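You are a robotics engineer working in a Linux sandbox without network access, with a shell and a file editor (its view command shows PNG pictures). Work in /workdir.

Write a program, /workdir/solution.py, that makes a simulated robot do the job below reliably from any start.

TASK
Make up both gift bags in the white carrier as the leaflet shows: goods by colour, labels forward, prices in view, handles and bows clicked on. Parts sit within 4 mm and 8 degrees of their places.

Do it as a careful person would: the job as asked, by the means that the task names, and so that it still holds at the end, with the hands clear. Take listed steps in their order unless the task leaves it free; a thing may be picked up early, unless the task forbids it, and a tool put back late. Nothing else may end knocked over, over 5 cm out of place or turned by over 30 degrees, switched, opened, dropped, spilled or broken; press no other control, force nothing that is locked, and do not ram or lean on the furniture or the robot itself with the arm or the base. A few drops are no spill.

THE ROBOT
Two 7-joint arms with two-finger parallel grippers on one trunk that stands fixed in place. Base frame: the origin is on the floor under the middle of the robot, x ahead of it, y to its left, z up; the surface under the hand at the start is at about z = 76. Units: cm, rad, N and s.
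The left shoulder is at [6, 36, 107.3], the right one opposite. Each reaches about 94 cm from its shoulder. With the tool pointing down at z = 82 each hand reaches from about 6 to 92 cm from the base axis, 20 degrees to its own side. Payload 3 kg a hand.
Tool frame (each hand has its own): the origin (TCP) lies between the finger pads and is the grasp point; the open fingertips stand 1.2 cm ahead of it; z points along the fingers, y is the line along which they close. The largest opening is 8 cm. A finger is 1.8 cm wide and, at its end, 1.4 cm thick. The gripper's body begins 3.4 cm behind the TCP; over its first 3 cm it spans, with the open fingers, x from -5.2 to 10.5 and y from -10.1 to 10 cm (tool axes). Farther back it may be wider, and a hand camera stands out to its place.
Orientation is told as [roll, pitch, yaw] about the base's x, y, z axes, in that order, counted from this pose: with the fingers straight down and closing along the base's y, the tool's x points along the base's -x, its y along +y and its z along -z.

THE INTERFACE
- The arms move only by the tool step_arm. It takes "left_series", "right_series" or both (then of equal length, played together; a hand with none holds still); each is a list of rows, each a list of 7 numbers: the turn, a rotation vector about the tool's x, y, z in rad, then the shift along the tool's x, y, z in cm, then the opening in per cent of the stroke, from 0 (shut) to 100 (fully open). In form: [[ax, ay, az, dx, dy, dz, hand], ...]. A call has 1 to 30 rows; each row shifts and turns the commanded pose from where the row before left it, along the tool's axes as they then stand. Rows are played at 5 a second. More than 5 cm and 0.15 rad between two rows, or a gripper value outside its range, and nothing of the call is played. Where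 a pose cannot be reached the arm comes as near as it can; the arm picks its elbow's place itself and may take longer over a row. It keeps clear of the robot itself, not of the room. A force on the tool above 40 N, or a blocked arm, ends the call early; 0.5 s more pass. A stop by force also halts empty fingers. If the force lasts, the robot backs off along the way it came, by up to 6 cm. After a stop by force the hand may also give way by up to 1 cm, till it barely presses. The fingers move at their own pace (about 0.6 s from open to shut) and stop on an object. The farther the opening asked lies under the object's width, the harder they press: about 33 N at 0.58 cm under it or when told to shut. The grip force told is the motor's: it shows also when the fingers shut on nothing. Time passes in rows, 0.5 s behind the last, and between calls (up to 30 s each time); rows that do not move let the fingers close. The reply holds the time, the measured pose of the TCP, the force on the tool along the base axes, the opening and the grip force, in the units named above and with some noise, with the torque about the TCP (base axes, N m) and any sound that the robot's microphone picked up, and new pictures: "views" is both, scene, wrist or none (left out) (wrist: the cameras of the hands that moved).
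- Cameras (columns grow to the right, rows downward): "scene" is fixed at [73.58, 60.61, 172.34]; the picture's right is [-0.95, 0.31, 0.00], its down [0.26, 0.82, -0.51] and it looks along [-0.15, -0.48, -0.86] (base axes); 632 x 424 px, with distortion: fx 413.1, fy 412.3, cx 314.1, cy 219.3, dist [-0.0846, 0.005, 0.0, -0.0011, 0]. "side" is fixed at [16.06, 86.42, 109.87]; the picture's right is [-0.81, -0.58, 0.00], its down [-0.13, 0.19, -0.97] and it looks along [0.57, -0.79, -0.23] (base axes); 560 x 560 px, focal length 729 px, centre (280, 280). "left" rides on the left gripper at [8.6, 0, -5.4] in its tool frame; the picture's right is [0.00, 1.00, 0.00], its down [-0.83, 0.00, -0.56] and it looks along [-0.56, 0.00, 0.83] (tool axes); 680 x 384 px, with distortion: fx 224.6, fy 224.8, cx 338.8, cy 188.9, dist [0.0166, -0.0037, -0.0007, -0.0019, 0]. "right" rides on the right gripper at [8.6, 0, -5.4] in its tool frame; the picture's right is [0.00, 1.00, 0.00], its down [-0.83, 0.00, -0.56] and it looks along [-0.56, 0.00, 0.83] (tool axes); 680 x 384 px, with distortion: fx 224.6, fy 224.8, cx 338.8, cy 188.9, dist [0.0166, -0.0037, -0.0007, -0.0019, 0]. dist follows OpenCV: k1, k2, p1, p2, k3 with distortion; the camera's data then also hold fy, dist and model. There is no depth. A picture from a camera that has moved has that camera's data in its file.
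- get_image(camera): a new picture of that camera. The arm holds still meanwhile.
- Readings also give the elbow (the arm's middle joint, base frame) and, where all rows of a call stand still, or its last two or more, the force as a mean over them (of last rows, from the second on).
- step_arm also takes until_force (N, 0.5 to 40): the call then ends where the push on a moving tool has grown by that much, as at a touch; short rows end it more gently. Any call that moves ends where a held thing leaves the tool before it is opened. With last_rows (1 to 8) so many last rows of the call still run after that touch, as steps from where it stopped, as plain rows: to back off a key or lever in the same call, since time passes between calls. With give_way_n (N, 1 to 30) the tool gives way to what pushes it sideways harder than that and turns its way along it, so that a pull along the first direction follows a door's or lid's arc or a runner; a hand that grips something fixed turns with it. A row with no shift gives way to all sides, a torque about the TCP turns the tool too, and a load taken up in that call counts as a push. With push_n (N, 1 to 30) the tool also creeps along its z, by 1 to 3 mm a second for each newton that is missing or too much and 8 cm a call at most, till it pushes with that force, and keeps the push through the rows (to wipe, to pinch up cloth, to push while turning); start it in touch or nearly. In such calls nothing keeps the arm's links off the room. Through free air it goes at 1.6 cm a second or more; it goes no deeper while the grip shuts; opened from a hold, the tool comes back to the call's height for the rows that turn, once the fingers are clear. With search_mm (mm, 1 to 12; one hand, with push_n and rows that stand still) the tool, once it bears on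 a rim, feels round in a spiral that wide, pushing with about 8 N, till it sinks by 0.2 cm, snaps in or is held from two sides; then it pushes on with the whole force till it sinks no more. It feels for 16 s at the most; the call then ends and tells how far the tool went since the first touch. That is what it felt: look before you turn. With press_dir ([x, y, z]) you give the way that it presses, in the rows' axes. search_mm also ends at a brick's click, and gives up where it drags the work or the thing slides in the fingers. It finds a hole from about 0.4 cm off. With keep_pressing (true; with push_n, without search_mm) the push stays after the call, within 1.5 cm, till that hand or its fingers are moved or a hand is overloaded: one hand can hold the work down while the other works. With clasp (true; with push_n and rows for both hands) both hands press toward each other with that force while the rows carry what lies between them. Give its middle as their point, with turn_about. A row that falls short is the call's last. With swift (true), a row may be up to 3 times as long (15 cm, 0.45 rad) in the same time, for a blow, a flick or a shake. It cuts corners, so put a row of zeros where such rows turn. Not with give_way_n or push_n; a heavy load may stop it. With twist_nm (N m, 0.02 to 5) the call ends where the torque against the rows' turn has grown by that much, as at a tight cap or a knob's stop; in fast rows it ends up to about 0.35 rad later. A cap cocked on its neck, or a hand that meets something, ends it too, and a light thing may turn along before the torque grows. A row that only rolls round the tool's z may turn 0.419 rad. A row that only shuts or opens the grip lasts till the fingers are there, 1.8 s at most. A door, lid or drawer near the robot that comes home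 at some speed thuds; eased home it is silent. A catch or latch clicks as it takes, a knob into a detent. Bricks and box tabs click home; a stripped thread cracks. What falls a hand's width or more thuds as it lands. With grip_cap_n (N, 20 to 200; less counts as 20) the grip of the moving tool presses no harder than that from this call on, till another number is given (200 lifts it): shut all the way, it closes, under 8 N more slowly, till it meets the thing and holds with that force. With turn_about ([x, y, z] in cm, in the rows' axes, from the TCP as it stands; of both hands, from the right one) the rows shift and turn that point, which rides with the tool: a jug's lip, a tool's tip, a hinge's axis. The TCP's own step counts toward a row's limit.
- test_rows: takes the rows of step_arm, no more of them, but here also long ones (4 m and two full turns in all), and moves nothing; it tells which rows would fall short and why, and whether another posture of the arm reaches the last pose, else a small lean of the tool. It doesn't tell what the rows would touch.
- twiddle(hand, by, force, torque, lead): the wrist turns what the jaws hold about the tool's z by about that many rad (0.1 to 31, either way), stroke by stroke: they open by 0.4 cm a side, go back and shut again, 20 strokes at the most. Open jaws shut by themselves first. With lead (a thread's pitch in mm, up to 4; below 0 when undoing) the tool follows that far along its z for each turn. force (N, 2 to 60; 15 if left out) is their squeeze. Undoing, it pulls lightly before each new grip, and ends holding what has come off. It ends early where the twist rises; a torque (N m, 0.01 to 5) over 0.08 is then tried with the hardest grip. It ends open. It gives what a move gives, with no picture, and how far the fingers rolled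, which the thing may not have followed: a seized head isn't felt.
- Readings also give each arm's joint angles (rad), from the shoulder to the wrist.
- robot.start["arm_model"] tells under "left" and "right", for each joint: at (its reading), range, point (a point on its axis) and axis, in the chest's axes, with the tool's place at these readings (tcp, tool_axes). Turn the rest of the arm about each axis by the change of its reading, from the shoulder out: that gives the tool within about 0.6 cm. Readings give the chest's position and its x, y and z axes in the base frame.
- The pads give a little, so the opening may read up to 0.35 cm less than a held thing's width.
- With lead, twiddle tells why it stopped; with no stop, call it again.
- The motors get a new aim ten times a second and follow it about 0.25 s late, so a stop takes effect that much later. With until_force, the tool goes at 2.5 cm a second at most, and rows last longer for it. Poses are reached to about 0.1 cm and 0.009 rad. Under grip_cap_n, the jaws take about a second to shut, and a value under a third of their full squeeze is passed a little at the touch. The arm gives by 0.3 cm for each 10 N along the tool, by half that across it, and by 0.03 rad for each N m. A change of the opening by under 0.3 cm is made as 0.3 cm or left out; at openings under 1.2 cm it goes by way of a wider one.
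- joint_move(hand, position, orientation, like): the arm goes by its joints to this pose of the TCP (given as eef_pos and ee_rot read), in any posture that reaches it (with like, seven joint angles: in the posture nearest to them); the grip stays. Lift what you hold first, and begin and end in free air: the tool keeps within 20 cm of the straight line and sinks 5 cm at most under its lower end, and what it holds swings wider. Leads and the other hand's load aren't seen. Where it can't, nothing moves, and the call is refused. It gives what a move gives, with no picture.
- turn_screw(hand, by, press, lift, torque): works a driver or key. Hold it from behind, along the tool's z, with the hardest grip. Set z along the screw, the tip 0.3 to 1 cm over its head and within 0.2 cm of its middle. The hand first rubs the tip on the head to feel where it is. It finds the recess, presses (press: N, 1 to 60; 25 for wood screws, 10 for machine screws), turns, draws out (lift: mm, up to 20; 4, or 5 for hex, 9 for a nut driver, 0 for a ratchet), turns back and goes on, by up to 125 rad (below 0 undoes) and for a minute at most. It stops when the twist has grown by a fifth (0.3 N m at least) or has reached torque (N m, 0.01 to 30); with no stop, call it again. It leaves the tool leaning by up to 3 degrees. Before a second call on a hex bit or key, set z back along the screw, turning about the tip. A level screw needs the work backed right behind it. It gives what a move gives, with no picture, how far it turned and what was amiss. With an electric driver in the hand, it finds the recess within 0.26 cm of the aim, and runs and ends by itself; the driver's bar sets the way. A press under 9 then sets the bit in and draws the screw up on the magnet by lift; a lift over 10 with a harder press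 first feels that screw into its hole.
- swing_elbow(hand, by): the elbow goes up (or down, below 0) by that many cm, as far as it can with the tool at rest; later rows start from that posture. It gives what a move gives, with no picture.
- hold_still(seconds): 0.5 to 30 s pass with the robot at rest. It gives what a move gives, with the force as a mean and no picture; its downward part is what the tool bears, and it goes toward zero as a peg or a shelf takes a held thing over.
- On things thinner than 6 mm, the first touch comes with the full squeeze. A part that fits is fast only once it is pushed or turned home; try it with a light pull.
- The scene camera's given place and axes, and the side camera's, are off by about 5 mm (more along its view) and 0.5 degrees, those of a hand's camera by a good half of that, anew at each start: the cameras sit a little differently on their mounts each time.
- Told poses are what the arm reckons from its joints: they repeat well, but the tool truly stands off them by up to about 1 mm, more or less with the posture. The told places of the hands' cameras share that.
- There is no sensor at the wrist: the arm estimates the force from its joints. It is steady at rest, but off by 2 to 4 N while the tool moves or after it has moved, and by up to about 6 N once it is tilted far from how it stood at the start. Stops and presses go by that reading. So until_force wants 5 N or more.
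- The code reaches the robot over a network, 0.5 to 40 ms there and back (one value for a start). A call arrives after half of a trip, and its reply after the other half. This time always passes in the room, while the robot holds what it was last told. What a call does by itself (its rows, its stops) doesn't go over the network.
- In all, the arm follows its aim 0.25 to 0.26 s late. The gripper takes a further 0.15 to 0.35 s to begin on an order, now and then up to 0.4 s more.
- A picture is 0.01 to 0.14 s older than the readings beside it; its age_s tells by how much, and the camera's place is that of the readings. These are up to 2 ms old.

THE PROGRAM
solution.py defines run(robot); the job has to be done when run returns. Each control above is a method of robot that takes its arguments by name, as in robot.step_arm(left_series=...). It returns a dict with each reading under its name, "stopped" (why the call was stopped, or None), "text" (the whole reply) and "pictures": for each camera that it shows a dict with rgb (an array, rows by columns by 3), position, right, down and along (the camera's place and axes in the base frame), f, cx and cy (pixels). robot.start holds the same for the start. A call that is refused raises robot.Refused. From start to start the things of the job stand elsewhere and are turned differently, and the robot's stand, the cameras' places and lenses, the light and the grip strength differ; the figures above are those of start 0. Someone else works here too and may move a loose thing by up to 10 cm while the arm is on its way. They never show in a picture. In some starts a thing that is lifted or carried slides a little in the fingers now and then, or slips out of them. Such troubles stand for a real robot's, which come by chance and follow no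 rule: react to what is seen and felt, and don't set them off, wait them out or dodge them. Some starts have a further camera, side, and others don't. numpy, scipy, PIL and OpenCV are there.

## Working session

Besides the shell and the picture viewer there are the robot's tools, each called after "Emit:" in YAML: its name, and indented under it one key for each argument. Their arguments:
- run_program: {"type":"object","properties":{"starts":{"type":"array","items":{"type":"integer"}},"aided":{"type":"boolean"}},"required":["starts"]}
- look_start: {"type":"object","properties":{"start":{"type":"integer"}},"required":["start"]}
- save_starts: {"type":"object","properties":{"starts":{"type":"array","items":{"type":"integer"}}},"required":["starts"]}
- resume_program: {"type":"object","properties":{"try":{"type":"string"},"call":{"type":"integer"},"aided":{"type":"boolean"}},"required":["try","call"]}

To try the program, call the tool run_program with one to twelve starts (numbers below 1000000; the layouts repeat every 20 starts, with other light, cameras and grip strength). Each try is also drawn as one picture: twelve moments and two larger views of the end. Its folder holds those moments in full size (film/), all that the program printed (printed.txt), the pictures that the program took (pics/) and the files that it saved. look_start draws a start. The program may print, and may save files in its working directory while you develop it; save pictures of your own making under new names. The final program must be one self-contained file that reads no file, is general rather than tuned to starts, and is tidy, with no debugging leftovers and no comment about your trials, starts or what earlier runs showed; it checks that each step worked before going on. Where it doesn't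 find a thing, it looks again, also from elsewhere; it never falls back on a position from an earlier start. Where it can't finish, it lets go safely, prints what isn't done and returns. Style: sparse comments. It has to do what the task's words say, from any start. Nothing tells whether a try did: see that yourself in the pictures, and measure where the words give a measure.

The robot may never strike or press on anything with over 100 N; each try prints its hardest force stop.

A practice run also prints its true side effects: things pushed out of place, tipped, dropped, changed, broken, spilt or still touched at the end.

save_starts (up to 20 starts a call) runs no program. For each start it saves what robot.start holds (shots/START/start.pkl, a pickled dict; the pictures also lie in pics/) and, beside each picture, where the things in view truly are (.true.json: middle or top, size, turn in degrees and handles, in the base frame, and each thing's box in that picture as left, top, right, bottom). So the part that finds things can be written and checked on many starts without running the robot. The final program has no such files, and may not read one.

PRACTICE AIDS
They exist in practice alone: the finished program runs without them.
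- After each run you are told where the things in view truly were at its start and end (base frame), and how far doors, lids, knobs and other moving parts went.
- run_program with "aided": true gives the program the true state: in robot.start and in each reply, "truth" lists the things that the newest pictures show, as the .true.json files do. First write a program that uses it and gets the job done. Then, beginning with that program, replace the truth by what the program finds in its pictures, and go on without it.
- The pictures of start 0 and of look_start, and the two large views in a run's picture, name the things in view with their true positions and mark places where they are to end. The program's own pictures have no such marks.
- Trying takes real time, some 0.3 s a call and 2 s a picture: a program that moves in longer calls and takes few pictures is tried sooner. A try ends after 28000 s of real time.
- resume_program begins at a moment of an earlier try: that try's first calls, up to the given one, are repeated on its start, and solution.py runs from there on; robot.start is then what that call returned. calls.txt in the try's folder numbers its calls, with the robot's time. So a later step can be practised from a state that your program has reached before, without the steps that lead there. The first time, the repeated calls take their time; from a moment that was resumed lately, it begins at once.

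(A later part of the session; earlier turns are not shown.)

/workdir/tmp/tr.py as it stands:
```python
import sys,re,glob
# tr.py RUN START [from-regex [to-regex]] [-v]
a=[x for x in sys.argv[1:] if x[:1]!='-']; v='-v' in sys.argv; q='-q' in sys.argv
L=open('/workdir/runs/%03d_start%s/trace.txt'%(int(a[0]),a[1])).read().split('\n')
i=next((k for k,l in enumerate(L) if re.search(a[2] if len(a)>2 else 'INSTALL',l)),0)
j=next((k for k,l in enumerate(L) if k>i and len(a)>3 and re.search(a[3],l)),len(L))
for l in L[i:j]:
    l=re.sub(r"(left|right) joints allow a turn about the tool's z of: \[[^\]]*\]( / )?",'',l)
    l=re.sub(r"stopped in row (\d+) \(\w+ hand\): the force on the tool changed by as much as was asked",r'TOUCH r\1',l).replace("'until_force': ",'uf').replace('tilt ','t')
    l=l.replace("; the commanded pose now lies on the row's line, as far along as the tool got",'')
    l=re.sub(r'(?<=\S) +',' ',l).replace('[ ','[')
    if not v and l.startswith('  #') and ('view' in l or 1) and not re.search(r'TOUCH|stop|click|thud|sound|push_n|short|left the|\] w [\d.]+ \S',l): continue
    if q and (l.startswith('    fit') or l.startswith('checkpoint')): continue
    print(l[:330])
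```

```bash
cd /workdir && python tmp/tr.py 024 139 -q | head -150 | cut -c1-200
```

```text
ORANGE TOTE INSTALL
 orange tote fetch left seat c0.6 w0.3 [0.00 5.20 7.20|180.0 0.0 180.0]
  #88 228.8 l 30 [33.21 -12.04 98.9 ] F [1.7 1.5 -0.6] w 2.17 left hand out of reach, approached as far as the arm can: row 2 (row 2: the arm would meet the other arm; short by 0.6 cm and 0.0 rad)
  #89 229.6 l swing_elbow {'hand': 'left', 'by': 20} [33.21 -12.05 98.9 ] F [1.5 1.5 -0.6] w 2.17 left hand out of reach, approached as far as the arm can: row 1
  #90 230.6 l 30 [33.21 -12.05 98.9 ] F [1.6 1.3 -0.7] w 2.17 left hand out of reach, approached as far as the arm can: row 1 (row 1: the arm would meet the other arm; short by 1.1 cm and 0.0 rad)
   !! fetch Trouble no free way for the left hand
 orange tote fetch left seat c1.0 w0.3 [0.00 5.20 7.20|180.0 15.0 180.0]
  #92 232.8 l 30 [33.21 -12.05 98.9 ] F [2. 1. -0.1] w 2.17 left hand out of reach, approached as far as the arm can: row 1 (row 1: the arm would meet the other arm; short by 1.1 cm and 0.0 rad)
  #93 233.6 l swing_elbow {'hand': 'left', 'by': 20} [33.21 -12.05 98.9 ] F [1.9 1. -0.1] w 2.17 left hand out of reach, approached as far as the arm can: row 1
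  #94 234.5 l 30 [33.21 -12.05 98.9 ] F [2. 1.1 -0.1] w 2.17 left hand out of reach, approached as far as the arm can: row 1 (row 1: the arm would meet the other arm; short by 1.0 cm and 0.0 rad)
   !! fetch Trouble no free way for the left hand
 orange tote fetch left seat c1.2 w0.3 [-6.30 2.20 7.20|180.0 0.0 90.0]
  #95 235.7 l 30 [33.21 -12.05 98.9 ] F [1.9 1.1 -0.1] w 2.17 left hand out of reach, approached as far as the arm can: row 1 (row 1: the arm would meet the other arm; short by 1.0 cm and 0.0 rad)
  #96 236.5 l swing_elbow {'hand': 'left', 'by': 20} [33.21 -12.05 98.9 ] F [1.9 1.2 -0.2] w 2.17 left hand out of reach, approached as far as the arm can: row 1
  #97 237.4 l 30 [33.21 -12.05 98.9 ] F [1.9 1.1 0. ] w 2.17 left hand out of reach, approached as far as the arm can: row 1 (row 1: the arm would meet the other arm; short by 1.0 cm and 0.0 rad)
   !! fetch Trouble no free way for the left hand
 orange tote fetch left seat c1.3 w0.3 [0.00 5.20 7.20|180.0 -15.0 0.0]
  #98 238.6 l 30 [33.21 -12.05 98.9 ] F [2.1 1. -0.1] w 2.17 left hand out of reach, approached as far as the arm can: row 1 (row 1: the arm would meet the other arm; short by 1.0 cm and 0.0 rad)
  #99 239.4 l swing_elbow {'hand': 'left', 'by': 20} [33.21 -12.05 98.9 ] F [1.9 1.1 0. ] w 2.17 left hand out of reach, approached as far as the arm can: row 1
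  #100 240.3 l 30 [33.21 -12.05 98.9 ] F [1.9 1.2 -0.1] w 2.17 left hand out of reach, approached as far as the arm can: row 1 (row 1: the arm would meet the other arm; short by 1.0 cm and 0.0 rad)
   !! fetch Trouble no free way for the left hand
 orange tote fetch left seat c1.6 w0.3 [-6.30 2.20 7.20|180.0 15.0 90.0]
  #101 241.5 l 30 [33.21 -12.05 98.9 ] F [2.1 1.1 -0.2] w 2.17 left hand out of reach, approached as far as the arm can: row 1 (row 1: the arm would meet the other arm; short by 1.0 cm and 0.0 rad)
  #102 242.3 l swing_elbow {'hand': 'left', 'by': 20} [33.21 -12.05 98.9 ] F [2. 1. -0.3] w 2.17 left hand out of reach, approached as far as the arm can: row 1
  #103 243.2 l 30 [33.21 -12.05 98.9 ] F [2.1 1.1 0. ] w 2.17 left hand out of reach, approached as far as the arm can: row 1 (row 1: the arm would meet the other arm; short by 1.0 cm and 0.0 rad)
   !! fetch Trouble no free way for the left hand
 = orange tote [-48.80 -11.66 -0.12|0.1 0.0 160.2] False real 200s
PURPLE TOTE INSTALL
 purple tote fetch left seat c2.2 w0.3 [6.30 2.20 7.20|180.0 0.0 -90.0]
  #104 244.8 l 30 [33.24 -10.2 100.26] F [2.4 1.2 0.2] w 2.17 left hand out of reach, approached as far as the arm can: row 2 (row 2: the arm would meet the robot's body; short by 1.0 cm and 0.0 rad)
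  #105 245.6 l swing_elbow {'hand': 'left', 'by': 20} [33.26 -10.19 100.26] F [2.7 1.2 0.5] w 2.17 left hand out of reach, approached as far as the arm can: row 1
  #106 248.6 l 30 [33.28 -7.28 107.18] F [2.2 2. -0.2] w 2.17 left hand out of reach, approached as far as the arm can: row 9 (row 9: the arm would meet the other arm; short by 1.1 cm and 0.0 rad)
   !! fetch Trouble no free way for the left hand
 purple tote fetch left seat c2.5 w0.3 [-6.30 2.20 7.20|180.0 0.0 -90.0]
 purple tote seat
  #129 297.5 l 10 {uf6} [71.24 24.03 84.32] F [-0.2 1.4 -0.9] w 0.3 TOUCH r7
   height -0.02
 purple tote verify
 = purple tote [0.07 0.05 -0.01|0.0 0.1 0.2] True real 273s
ORANGE TOTE INSTALL
 orange tote fetch left seat c0.7 w0.3 [0.00 5.20 7.20|180.0 0.0 180.0]
 orange tote seat
  #155 350.4 l 10 {uf6} [74.18 0.16 84.23] F [1. -0.4 -0.9] w 0.3 TOUCH r7
   height 0.01
 orange tote verify
 = orange tote [-0.09 -0.03 -0.07|-0.4 0.2 0.2] True real 345s
FLAG INSTALL
 flag fetch left seat c1.3 w4.2 [0.00 0.00 7.40|180.0 0.0 -90.0]
 flag seat
  #181 405.1 l 10 {uf6} [64.42 -4.19 88.9 ] F [2.1 -0.5 -0.5] w 4.22 TOUCH r7
   height 0.01
 flag verify
 = flag [-0.06 -0.04 0.12|-3.3 0.1 0.4] True real 427s
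ORANGE POUF INSTALL
 orange pouf fetch left seat c8.5 w3.8 [-0.45 0.00 7.68|180.0 30.0 180.0]
 orange pouf seat
  #206 452.8 l 10 {uf6} [66.21 2.87 89.35] F [0.8 -0.7 0.2] w 3.65 TOUCH r8
   height -0.02
 orange pouf verify
 = orange pouf [-0.04 -0.27 0.05|-0.8 -0.5 -0.5] True real 484s
FLAG INSTALL
 flag fetch left seat c2.3 w4.2 [0.00 0.00 7.40|180.0 15.0 -90.0]
 flag seat
  #230 493.1 l 10 {uf6} [64.7 13.25 88.92] F [0.6 -1. 1.1] w 4.22 TOUCH r6
   height 0.05
 flag verify
 = flag [0.02 -0.07 0.19|-1.3 0.0 0.3] True real 544s
PURPLE POUF INSTALL
 purple pouf fetch left seat c1.3 w3.8 [0.00 0.00 6.60|180.0 0.0 180.0]
 purple pouf seat
  #253 537.0 l 10 {uf6} [66.45 19.64 88.06] F [-0.1 0. -2. ] w 3.91 TOUCH r7
   height -0.08
 purple pouf verify
 = purple pouf [-0.05 -0.04 0.02|-0.4 -0.2 -3.2] True real 596s
PURPLE GEL INSTALL
 purple gel fetch left seat c1.4 w3.6 [0.00 0.00 15.40|-180.0 30.0 -105.0]
 purple gel seat
  #279 593.1 l 10 {uf6} [71.66 20.3 92.89] F [-0.6 1.2 -3.4] w 3.61 TOUCH r8
   height -0.01
 purple gel verify
 = purple gel [-0.17 0.29 -0.05|0.6 0.6 -0.5] True real 673s
ORANGE GEL INSTALL
 orange gel fetch right seat c0.8 w3.6 [0.00 0.00 15.40|-180.0 0.0 -120.0]
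 orange gel seat
  #305 650.8 r 10 {uf6} [71.47 2.86 92.78] F [-1.3 -1.7 -3.2] w 3.61 TOUCH r9
   height -0.01
 orange gel verify
 = orange gel [0.19 -0.38 -0.14|-1.2 -0.2 -1.7] True real 752s
PURPLE MIST INSTALL
 purple mist inspect
    find purple mist True s0.64 [53.96 1.70 76.12|-0.1 -0.2 -109.3] err [-0.11 0.03 0.12] yaw -1.3 t0.2/0
 purple mist fetch left seat c0.7 w3.1 [0.00 0.00 16.90|180.0 0.0 -45.0]
 purple mist seat
 purple mist seat
  #351 768.4 l 10 {uf6} [71.8 14.23 96.97] F [0.9 -0.1 -4.3] w 3.19 TOUCH r7
   height 0.05
 purple mist verify
 = purple mist [-0.18 -0.02 0.06|-0.7 0.9 1.6] True real 903s
ORANGE MIST INSTALL
 orange mist fetch right seat c0.6 w3.1 [0.00 0.00 16.90|180.0 0.0 0.0]
 orange mist seat
  #376 810.7 r 10 {uf6} [71.45 -3.47 94.43] F [0.2 -3.1 -2.2] w 3.12 TOUCH r6
   height 0.10
 orange mist verify
 = orange mist [1.20 0.04 0.14|0.4 -3.2 -0.8] True real 963s
PURPLE HANDLE INSTALL
 purple handle fetch right seat c2.0 w0.5 [-0.15 0.00 15.84|180.0 30.0 0.0]
 purple handle seat
  #401 856.4 r 10 {uf6} [69.05 17.82 99.54] F [-1.2 -1.6 0.4] w 0.61 TOUCH r9
   height 0.09
  #402 858.7 r 11 {uf13} [68.98 17.81 99.41] F [0.2 -1.3 -0.5] w 0.61 heard: snap / TOUCH r9
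 purple handle verify
 = purple handle [-0.09 0.18 -0.15|0.3 0.7 -0.0] True real 1035s
ORANGE HANDLE INSTALL
 orange handle fetch right seat c0.7 w0.5 [0.00 0.00 15.80|180.0 0.0 0.0]
 orange handle seat
  #423 896.2 r 7 {uf6} [68.78 0.31 101.85] F [0.3 -1.3 -0.4] w 0.61 TOUCH r6
   height 2.48
  #427 901.2 r 7 {uf6} [68.98 0.27 101.74] F [0.1 -1.7 1.1] w 0.61 TOUCH r7
   height 2.37
  #431 906.1 r 7 {uf6} [68.59 0.34 101.88] F [-0.3 0.2 0.5] w 0.61 TOUCH r6
   height 2.51
  #435 911.1 r 7 {uf6} [68.78 0.13 101.72] F [0.9 -1.5 0.3] w 0.61 TOUCH r7
   height 2.35
  #439 916.0 r 7 {uf6} [68.71 0.34 101.85] F [1.8 -0.9 0.7] w 0.61 TOUCH r6
   height 2.48
  #443 921.0 r 7 {uf6} [68.76 0.09 101.69] F [0.2 -0.2 0.6] w 0.61 TOUCH r7
   height 2.32
  #447 925.8 r 7 {uf6} [68.73 0.18 101.82] F [-1.2 -0.8 1.4] w 0.61 TOUCH r7
   height 2.45
  #451 930.8 r 7 {uf6} [68.84 0.07 101.73] F [-1. -0.7 -0.6] w 0.61 TOUCH r7
   height 2.36
   !! seat Trouble the orange handle did not go in
 orange handle seat
  #468 968.0 r 10 {uf6} [68.79 0.24 99.46] F [-0.8 0.3 0.7] w 0.61 TOUCH r7
   height 0.23
  #469 970.1 r 11 {uf13} [68.85 0.17 99.31] F [1.2 0.6 1. ] w 0.61 heard: snap / TOUCH r8
 orange handle verify
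 = orange handle [0.04 -0.06 -0.03|-0.1 0.1 0.4] True real 1211s
PURPLE BOW INSTALL
 purple bow inspect
    find purple bow True s0.53 [57.20 -13.58 79.41|110.9 4.4 173.1] err [-0.11 -0.05 -0.03] yaw 2.1 t110.9/107
 purple bow fetch left rest c11.7 w6.7 [1.58 0.77 2.32|74.0 45.9 -21.8]
  #493 1038.9 l 2 [55.92 -11.05 79.17] F [-0.2 -0.4 -0.3] w 1.67 stopped in row 2 (left hand): the held thing left the tool; the commanded pose is now the measured one
   !! fetch Astray the purple bow slipped out of the hand
 purple bow seek
    find purple bow True s0.61 [57.88 -10.80 77.63|84.0 0.9 84.2] err [-0.06 0.06 -0.11] yaw 1.2 t84.0/80
 purple bow inspect
    find purple bow True s0.57 [57.89 -10.81 77.64|83.2 1.3 84.4] err [-0.05 0.05 -0.04] yaw 1.4 t83.2/80
 purple bow fetch right rest c12.8 w5.9 [-1.79 0.77 1.56|-65.9 56.8 -151.8]
```

```bash
cd /workdir && cat src/b_shapes.py src/c_parts.py; cut -c1-140 src/b_templates.py | head -12
```

```text
# ---------------------------------------------------------------- shapes

TINT, PLAIN, BULK, CLEAR = range(4)


class Solid:
    """A convex piece. Its look: in the bag's colour, with plain edges, merely opaque, or see-through."""

    def __init__(self, corners, look):
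        self.hull, self.look = ConvexHull(np.asarray(corners, float)), look
        self.corners = self.hull.points[self.hull.vertices]
        self.planes = self.hull.equations[np.unique(self.hull.equations.round(3) + 0.0, axis=0, return_index=True)[1]]

    def skin(self, step):
        points = []
        for a, b, c in self.hull.points[self.hull.simplices]:
            n = int(max(np.linalg.norm(b - a), np.linalg.norm(c - a), np.linalg.norm(c - b)) / step * 1.5) + 1
            i, j = np.nonzero(np.add.outer(np.arange(n + 1), np.arange(n + 1)) <= n)
            points.append(a + np.outer(i / n, b - a) + np.outer(j / n, c - a))
        return thin(np.vstack([self.corners] + points), step)

    def edges(self):
        normals = self.hull.equations[:, :3]
        return [edge(*self.hull.points[np.delete(face, k)], normals[i], normals[j], self.look)
                for i, face in enumerate(self.hull.simplices) for k, j in enumerate(self.hull.neighbors[i])
                if j > i and normals[i] @ normals[j] < 0.9999]


def thin(points, step):
    return points[np.sort(np.unique(np.floor(points / step + 0.37), axis=0, return_index=True)[1])]


def edge(a, b, one, other, look):
    """Rows of point, tangent, both face normals and look along a straight edge."""
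    n = max(1, round(np.linalg.norm(b - a) / 0.35))
    return np.c_[a + np.outer((np.arange(n) + 0.5) / n, b - a), np.tile(np.r_[unit(b - a), one, other, look], (n, 1))]


def mark(corners, normal, look=TINT):
    """The closed outline of a hole or a print on a face."""
    corners = np.asarray(corners, float)
    return np.vstack([edge(a, b, normal, normal, look) for a, b in zip(corners, np.roll(corners, -1, 0))])


def ring(x, y, z, r, sides=32, squash=1.0):
    a = (np.arange(sides) + 0.5) * 2 * np.pi / sides
    return np.c_[x + r * np.cos(a), y + r * squash * np.sin(a), np.full(sides, z)]


def box(xs, ys, zs, look=BULK):
    return Solid(list(itertools.product(xs, ys, zs)), look)


def lathe(profile, look, sides=32, squash=1.0):
    return Solid(np.vstack([ring(0, 0, z, r, sides, squash) for r, z in profile]), look)


def rod(a, b, r, look, sides=12):
    along = unit(np.subtract(b, a))
    across = unit(np.cross(along, EY if abs(along[1]) < 0.9 else EX))
    circle = ring(0, 0, 0, r, sides) @ np.array([across, np.cross(along, across), along])
    return Solid(np.vstack([circle + a, circle + b]), look)


class Shape:
    """A rigid body made of convex pieces, with the marks and prints that it bears."""

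    def __init__(self, solids, marks=(), prints=(), step=0.6):
        self.solids, self.prints = solids, prints
        self.planes, self.firsts = self.stack(solids)
        self.opaque = self.stack([s for s in solids if s.look != CLEAR])
        self.corners = np.vstack([s.corners for s in solids])
        self.low, self.high = self.corners.min(0), self.corners.max(0)
        self.middle, self.radius = (self.low + self.high) / 2, np.linalg.norm(self.high - self.low) / 2
        skin = np.vstack([s.skin(step) for s in solids])
        self.skin = skin[self.gap(skin) > -0.05]
        edges = np.vstack([np.zeros((0, 13))] + [e for s in solids if s.look < BULK for e in s.edges()])
        point, one, other = edges[:, :3], edges[:, 6:9], edges[:, 9:12]
        bare = np.minimum(self.gap(point + 0.04 * (one - 0.5 * other), self.opaque),
                          self.gap(point + 0.04 * (other - 0.5 * one), self.opaque)) > 0
        self.edges = np.vstack([edges[bare], *marks])

    @staticmethod
    def stack(solids):
        return np.vstack([s.planes for s in solids]), np.cumsum([0] + [len(s.planes) for s in solids[:-1]])

    def gap(self, points, pieces=None):
        """How far points lie outside (never overstated); below zero inside."""
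        planes, firsts = pieces or (self.planes, self.firsts)
        return np.maximum.reduceat(points @ planes[:, :3].T + planes[:, 3], firsts, 1).min(1)

    def clearance(self, T, points, limit=3.0):
        """The least gap, up to the limit, between points and this body at frame T."""
        local = (points - T[:3, 3]) @ T[:3, :3]
        local = local[((local > self.low - limit) & (local < self.high + limit)).all(1)]
        return min(limit, self.gap(local).min()) if len(local) else limit

    def hides(self, T, eye, points, grow):
        """Which points this body at frame T screens from the eye."""
        eye, points = (eye - T[:3, 3]) @ T[:3, :3], (points - T[:3, 3]) @ T[:3, :3]
        rays = points - eye
        nearest = np.clip(rays @ (self.middle - eye) / (rays ** 2).sum(1), 0, 1)[:, None] * rays + eye
        hidden = np.linalg.norm(nearest - self.middle, axis=1) < self.radius + grow
        if hidden.any():
            planes, firsts = self.opaque
            a = planes[:, :3] @ eye + planes[:, 3] - grow
            b = points[hidden] @ planes[:, :3].T + planes[:, 3] - grow
            t = a / np.where(np.abs(a - b) < 1e-9, 1e-9, a - b)
            enter = np.where(a > 0, np.where(b < 0, t, 9), 0)
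            leave = np.where((a <= 0) & (b > 0), t, 1)
            hidden[hidden] = (np.maximum.reduceat(enter, firsts, 1) < np.minimum.reduceat(leave, firsts, 1)).any(1)
        return hidden


def flat(y, lean=0.0):
    """A face toward the front, as a map from (u, v) to points and normals."""
    R = turn(EX, -lean)[:3, :3]
    return lambda u, v: (np.stack([u, 0 * u + y, v], -1) @ R.T, np.broadcast_to(-R[:, 1], (*u.shape, 3)))


def wrapped(a, b):
    """The wall of an upright oval bottle, with u running round it from the front (from the back if a, b < 0)."""
    angles = np.linspace(-np.pi, np.pi, 361)
    arc = np.cumsum(np.hypot(a * np.cos(angles), b * np.sin(angles))) * np.pi / 180

    def surface(u, v):
        t = np.interp(u, arc - arc[180], angles)
        return np.stack([a * np.sin(t), -b * np.cos(t), v], -1), unit(np.stack([b * np.sin(t), -a * np.cos(t), 0 * t], -1))
    return surface


def stripes(image, size):
    """What changes from top to bottom in a picture; glints on a bottle run the other way and drop out."""
    return image - cv2.blur(image, (1, size))


class Print:
    """A pattern on a part's surface; it is centred on u = 0, and its top row lies at v = top."""
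    MARGIN, HALF = 10, 7

    def __init__(self, name, step, top, surface, colour=None):
        image = pattern(name)
        self.step, self.colour, m, h = step, colour, self.MARGIN, self.HALF
        self.image = cv2.GaussianBlur(image / np.float32(image.max()), (0, 0), 0.5)
        self.padded = np.pad(self.image, m, constant_values=np.median(self.image[[0, -1]]))
        rows, columns = np.indices(self.padded.shape) - m
        self.points, self.normals = surface(step * (columns - (image.shape[1] - 1) / 2), top - step * rows)
        spots = itertools.product(*(np.linspace(m + h, m + n - h - 1, max(1, (n - h) // h)).astype(int) for n in image.shape))
        self.spots = np.array([(r, c) for r, c in spots if self.padded[r - h + 1:r + h, c - h + 1:c + h].std() > 0.08])

    def shown(self, T, view, bodies, index):
        points = apply(T, self.points[index])
        facing = (unit(view.pose[:3, 3] - points) * (self.normals[index] @ T[:3, :3].T)).sum(-1) > 0.3
        if facing.any():
            facing[facing] = view.shows(points[facing], bodies)
        return facing

    def likeness(self, T, view, bodies=(), slack=0):
        """How much of the pattern the view bears out for the part at frame T, give or take so many rows."""
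        shown = self.shown(T, view, bodies, np.s_[2::4, 2::4])
        if not shown.any():
            return 0.0
        mask = cv2.erode(cv2.resize(shown.astype(np.float32), self.padded.shape[::-1]), np.ones((3, 3)))
        seen, own = (mask * stripes(cv2.GaussianBlur(image, (0, 0), 1.2), 11)
                     for image in (sample(view.pale, view.project(apply(T, self.points))), self.padded))
        match = max((np.roll(seen, rows, 0) * own).sum() for rows in range(-slack, slack + 1))
        match /= np.sqrt(((seen ** 2).sum() + 1e-4 * mask.sum() + 1e-6) * ((own ** 2).sum() + 1e-6))
        return max(match, 0) ** 2 * np.sqrt((own ** 2).sum())

    def cues(self, T, view, bodies, reach):
        """Like edge_cues, from patches of the pattern that are found again in the view."""
        h = self.HALF
        around = self.spots[:, None] + h * np.array([(0, 0), (-1, -1), (-1, 1), (1, -1), (1, 1)])
        spots = self.spots[self.shown(T, view, bodies, (around[..., 0], around[..., 1])).all(1)]
        if not len(spots):
            return None
        points = apply(T, self.points)
        pixels = view.project(points)
        seen, slopes = sample(view.pale, pixels), np.stack(np.gradient(pixels, axis=(0, 1)), -1)[tuple(spots.T)]
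        scale = np.median(np.linalg.norm(slopes, axis=1), 0)
        blur = np.sqrt(np.clip((1.1 / scale) ** 2 - 0.8, 0.01, 9))
        own, far = cv2.GaussianBlur(self.padded, (0, 0), blur[1], None, blur[0]), int(min(self.MARGIN, 2 + reach / scale.min()))
        rows = []
        for (r, c), slope in zip(spots, slopes):
            match = cv2.matchTemplate(seen[r - h - far:r + h + far + 1, c - h - far:c + h + far + 1],
                                      own[r - h:r + h + 1, c - h:c + h + 1], cv2.TM_CCOEFF_NORMED)
            away = np.linalg.norm((np.moveaxis(np.indices(match.shape), 0, -1) - far) @ slope.T, axis=2)
            i, j = np.add(np.unravel_index((match - 0.1 * away / reach)[1:-1, 1:-1].argmax(), (2 * far - 1,) * 2), 1)
            m = match[i - 1:i + 2, j - 1:j + 2]
            skewed = (m[0, 2] + m[2, 0] - m[0, 0] - m[2, 2]) / 4
            sharp, ways = np.linalg.eigh([[2 * m[1, 1] - m[0, 1] - m[2, 1], skewed], [skewed, 2 * m[1, 1] - m[1, 0] - m[1, 2]]])
            for sharpness, way in zip(sharp, ways.T):
                finer = np.clip(way @ (m[2, 1] - m[0, 1], m[1, 2] - m[1, 0]) / 2 / max(sharpness, 0.01), -1, 1)
                normal = unit(np.linalg.solve(slope.T, way))
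                offset = normal @ slope @ (np.array([i, j]) - far + finer * way)
                if sharpness > 0.2 * sharp[1]:
                    rows.append([*points[r, c], *pixels[r, c], *normal, offset, ramp(m[1, 1], 0.6, 0.85)])
        return np.split(np.repeat(rows, 2, 0), (3, 5, 7, 8), 1) if rows else None


# ---------------------------------------------------------------- the hand and the parts
# A part's frame has x to its right, y to its back and z up, from the middle of its foot.

CAMERA = frame((8.6, 0, -5.4), np.array([[0, 1, 0], [-0.8264, 0, -0.5632], [-0.5632, 0, 0.8264]]).T)


def mirrored(levels):
    return [(x * a, y * b, z) for x, y, z in levels for a in (-1, 1) for b in (-1, 1)]


PALM = Shape([Solid(mirrored([(1.9, 10.2, -3.4), (3.2, 10.3, -8), (3.2, 10.3, -10.5)]), BULK),
              box((-5.3, 0), (-1.5, 1.5), (-9.5, -4.2)), box((8.75, 10.7), (-1.5, 1.5), (-8.1, -4.4)),
              rod((3, 0, -10), (9, 0, -7.2), 0.9, BULK, 6), lathe([(4.7, -10), (5.2, -29)], BULK, 8),
              rod((0, 0, -14), (-6.3, -6.3, -14), 3.2, BULK, 6)], step=1.3)


@lru_cache(None)
def fingers(opening):
    levels = ((0.9, 1.4, 1.2), (1.0, 1.55, -0.7), (1.05, 2.6, -2.6), (1.05, 2.6, -3.5))
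    return Shape([Solid([(x, side * (opening / 2 + y), z) for half, thick, z in levels
                         for x in (-half, half) for y in (0, thick)], BULK) for side in (-1, 1)], step=0.4)


def oblong(xs, ys, z):
    return [(xs[0], ys[0], z), (xs[1], ys[0], z), (xs[1], ys[1], z), (xs[0], ys[1], z)]


def tote_shape():
    solids = [box((-6.45, 6.45), (-5.35, 5.35), (0, 0.2), TINT), box((-6.15, 6.15), (-5.05, 0.05), (0.2, 7), TINT),
              box((-6.15, 6.15), (0, 5.05), (0.2, 3.5), TINT)]
    octagon = [(x - 2.6, y + 2.62, 3.5) for x, y in ((3.4, 1.15), (2.15, 2.4), (-2.15, 2.4), (-3.4, 1.15),
                                                     (-3.4, -1.15), (-2.15, -2.4), (2.15, -2.4), (3.4, -1.15))]
    marks = [mark(corners, EZ) for corners in (octagon, ring(3.65, 2.6, 3.5, 2.4, 40), oblong((2.75, 6.05), (-4.6, -4.2), 7),
                                               oblong((-6.1, 2.35), (-5, -0.25), 7))]
    for s in (-1, 1):
        for zs, look in (((8.85, 9.5), TINT), ((0.2, 8.85), CLEAR)):
            solids += [box((s * 6.15, s * 6.45), (-5.35, 5.35), zs, look), box((-6.45, 6.45), (s * 5.05, s * 5.35), zs, look)]
        solids.append(box((s * 6.44, s * 7.8), (-0.78, 0.78), (5.7, 9.15), TINT))
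        marks.append(mark(ring(s * 7.1, 0, 9.15, 0.45, 10), EZ))
    return Shape(solids, marks)


def carrier_shape():
    solids = [box((-16.5, 16.5), (s * 5.62, s * 6.6), (0, 2.4), PLAIN) for s in (-1, 1)]
    solids += [box(xs, (-6.6, 6.6), (0, 2.4), PLAIN) for xs in ((-16.5, -15.52), (-2.1, 2.1), (15.52, 16.5))]
    return Shape(solids + [box((-16, 16), (-6, 6), (0, 0.95))], prints=[Print("carrier", 0.15, 2.25, flat(-6.6))], step=0.8)


def handle_shape():
    arc = [(2.6 + 4.5 * np.cos(a), 0, 11.6 + 4.5 * np.sin(a)) for a in np.linspace(0, np.pi / 2, 9)]
    half = np.array([(7.1, 0, 0)] + arc)
    line = np.vstack([half, half[::-1] * (-1, 1, 1)])
    return Shape([rod(a, b, 0.3, TINT) for a, b in zip(line, line[1:])], step=0.4)


def gel_shape():
    prints = [Print(colour + " gel", 0.1, 11.8, wrapped(3.3, 2.25), colour) for colour in COLOURS]
    return Shape([lathe([(1.82, 13.9), (1.82, 16.85), (1.7, 17)], TINT),
                  lathe([(2.6, 0.2), (3.15, 1.1), (3.2, 2.0), (3.2, 11.2), (2.7, 12.7)], TINT, squash=0.675),
                  lathe([(2.7, 0), (3.3, 1), (3.3, 12), (2, 13.9)], CLEAR, 16, 0.69)],
                 prints=prints + [Print("gel back", 0.1, 7.8, wrapped(-3.3, -2.25))])


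def mist_shape():
    return Shape([lathe([(2.15, 0.2), (2.15, 13.7)], TINT), lathe([(1.17, 15.0), (1.17, 16.65)], PLAIN),
                  lathe([(0.6, 17.2), (0.6, 18.7)], PLAIN, 16),
                  lathe([(2.25, 0), (2.25, 14.3), (1.6, 15)], CLEAR, 16), lathe([(1.6, 15), (1.6, 19.4)], CLEAR, 16)],
                 prints=[Print(colour + " mist", 0.1, 13.4, wrapped(2.25, 2.25), colour) for colour in COLOURS])


LEAF = [(-3.05, 1.4, 3), (-3.35, 1.3, 4), (-3.45, 1.3, 5), (-3.25, 1.3, 6), (-2.85, 1.3, 7), (-2.15, 1.4, 8), (-1.45, 1.2, 9)]


def pouf_shape():
    rings = [ring(-0.05, 0.05, 4.52 + 4.45 * np.sin(a), 3.5 * np.cos(a) ** 0.89, 24, 0.6 / np.cos(a) ** 0.22)
             for a in np.linspace(-1.45, 1.45, 13)]
    leaf = [(x + dx, y, z) for x, _, z in LEAF[:5] + [(-3.05, 0, 8.8), (-1.25, 0, 9.5)] for dx in (-0.3, 0.3) for y in (0.6, 2)]
    return Shape([Solid(np.vstack(rings), TINT), Solid(leaf, BULK)])


def bow_shape():
    clip = [box((-0.9, 0.9), ys, zs, TINT) for ys, zs in (((-0.58, 0.58), (1.15, 2.7)), ((-0.58, -0.36), (0, 1.15)),
                                                          ((0.36, 0.58), (0, 1.15)))]
    lobes = [Solid(corners.reshape(-1, 3) * 0.04 - (4.5, 4.5, 0), TINT) for corners in pattern("bow")]
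    return Shape(clip + lobes + [box((-0.5, 0.5), (-1.1, 0.6), (2.6, 3.7))], step=0.4)


def flag_shape():
    return Shape([box((-2.1, 2.1), (-0.1, 0.1), (5.5, 9.5), PLAIN), box((-1.5, 1.5), (-0.1, 0.1), (0, 5.5), PLAIN)],
                 prints=[Print("flag", 0.1, 9.3, flat(-0.1))], step=0.4)


def leaflet_shape():
    return Shape([Solid([(x, y, z) for x in (-21, 21) for y, z in ((0, 0), (7.4, 29.6), (11.5, 0))], BULK)],
                 prints=[Print("leaflet", 0.4, 30, flat(0, 14))], step=1.2)


def tray_shape():
    solids = [box((-13.3, 13.3), (-12.5, 12.5), (0, 0.8), PLAIN)]
    for y in (-9.4, -1.8):
        solids += [box((4.3, 13.3), (y + s * 2.4, y + s * 2.7), (0.8, 3), PLAIN) for s in (-1, 1)]
        solids += [box(xs, (y - 2.7, y + 2.7), (0.8, 3), PLAIN) for xs in ((4.3, 4.6), (13, 13.3))]
    for y in (5.2, 10.7):
        solids.append(box((7.3, 11.7), (y - 0.65, y + 0.65), (0.8, 2.3), PLAIN))
    return Shape(solids, step=0.7)


def board_shape():
    solids = [box((-13, 13), (-14.75, 14.75), (0, 0.8), PLAIN)]
    solids += [box((x - 1, x + 1), (y - 1, y + 1), (0.8, 4.8), PLAIN) for x in (-7.1, 7.1) for y in (7, 12.5)]
    solids += [box((-9.7, -6.7), (y - 0.3, y + 0.3), (0.8, 2.7), PLAIN) for y in (-10.35, -2.85)]
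    return Shape(solids, step=0.5)


SHAPES = {"tray": tray_shape(), "board": board_shape(), "leaflet": leaflet_shape(), "carrier": carrier_shape(),
          "tote": tote_shape(), "flag": flag_shape(), "pouf": pouf_shape(), "gel": gel_shape(), "mist": mist_shape(),
          "handle": handle_shape(), "bow": bow_shape()}
RIBBON = Shape([Solid(np.vstack([solid.corners for solid in SHAPES["bow"].solids[3:]]), BULK)])
FLAG_SLOTS, HANDLE_SLOTS = [shift(9.5, y, 0) for y in (5.2, 10.7)], [shift(0, y, 0) for y in (7, 12.5)]


class Thing:
    """A thing on the table, in a hand (its holder) or in another thing (its host)."""

    def __init__(self, kind, colour=None, pose=None, shape=None):
        self.kind, self.colour, self.pose, self.shape = kind, colour, pose, shape or SHAPES[kind]
        self.name = f"{colour} {kind}" if colour else kind
        self.prints = [p for p in self.shape.prints if p.colour in (None, colour)]
        self.holder = self.host = self.origin = self.seat = None
        self.guests, self.faced, self.placed, self.adrift, self.clarity = [], True, False, False, 1.0

    @property
    def middle(self):
        return apply(self.pose, self.shape.middle)

    def put(self, pose):
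        for guest in self.guests:
            guest.put(pose @ (guest.seat if self.pose is None or guest.pose is None else inv(self.pose) @ guest.pose))
        self.pose = pose
        if self.holder:
            self.holder.grip = inv(self.holder.pose) @ pose

    def squash(self, ratio):
        """A soft part gives along the line on which the fingers close, and springs back."""
        self.shape = SHAPES[self.kind]
        if self.kind in ("bow", "pouf") and ratio < 0.94:
            squeeze = inv(self.holder.grip) @ np.diag([1, ratio, 1, 1]) @ self.holder.grip
            self.shape = Shape([Solid(apply(squeeze, s.corners), s.look) for s in self.shape.solids], step=0.5)

    def lodge(self, host, seat=None):
        if self.host:
            self.host.guests.remove(self)
        self.host, self.seat, self.placed = host, seat, False
        if host:
            host.guests.append(self)


# Small PNG pictures: the printed patterns, and the corners of the bow's nine lobes.
PATTERNS = {
    "purple gel":
        "iBL{Q4GJ0x0000DNk~Le0000$0001B2mk;80En(DGynhrbV)=(R9M69Sc`7MAPnT({QoC&0}SD@KuEP|TIH)05`w`tXXC~>1Lj@rD{2R82Xc38g|oTt;"
        "GH`bqC{C9eMbwqkYj1twa(X@I{H;L@VZhMm2Px2;!|2WJr~P$<SC2zzIf!DzeX3Ia_tb{2e<KNB#rw9gTW5J8Du7g&3t{V*G4=nh<F$f`Wy1H-099v2V"
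        "%_Xuc<Wb6!=7lT#|c6)JPafWmu69Z1l=)(BCpqBr*w=gh7gDa9}SM!jf?Ye?F9%+-59vk<b=Z-4qKAD7i>PF6>hEhrw;D34+q1Iz;>7Ar~qfYYU(mMGX"
        "iwb<7983(-|R2-_9&NOYs75#0)M%Y>}Bnysp+RYMg!O(?~3mGFrY^|Hals(?$1=S|2L!+$wCl|DRUnT1gOE@Efm6g<5C&muc&@@?A&)&dT{<S>K5fJdJ"
        "!z()awCLdsy8J5NNP9l+|JY7?s@Ll)7^2l={*%wXwqWK5-0zfsgRs#uUzW@LL07*qoM6N<$f&",
    "orange gel":
        "iBL{Q4GJ0x0000DNk~Le0000$0001B2mk;80En(DGynhrZ%IT!R9M69SlhD0AP96#{{NHRs)*)dOl&)6PG{i7Xkax2WYswnTn}wuQ3lusP=-_Md4+W+!"
```

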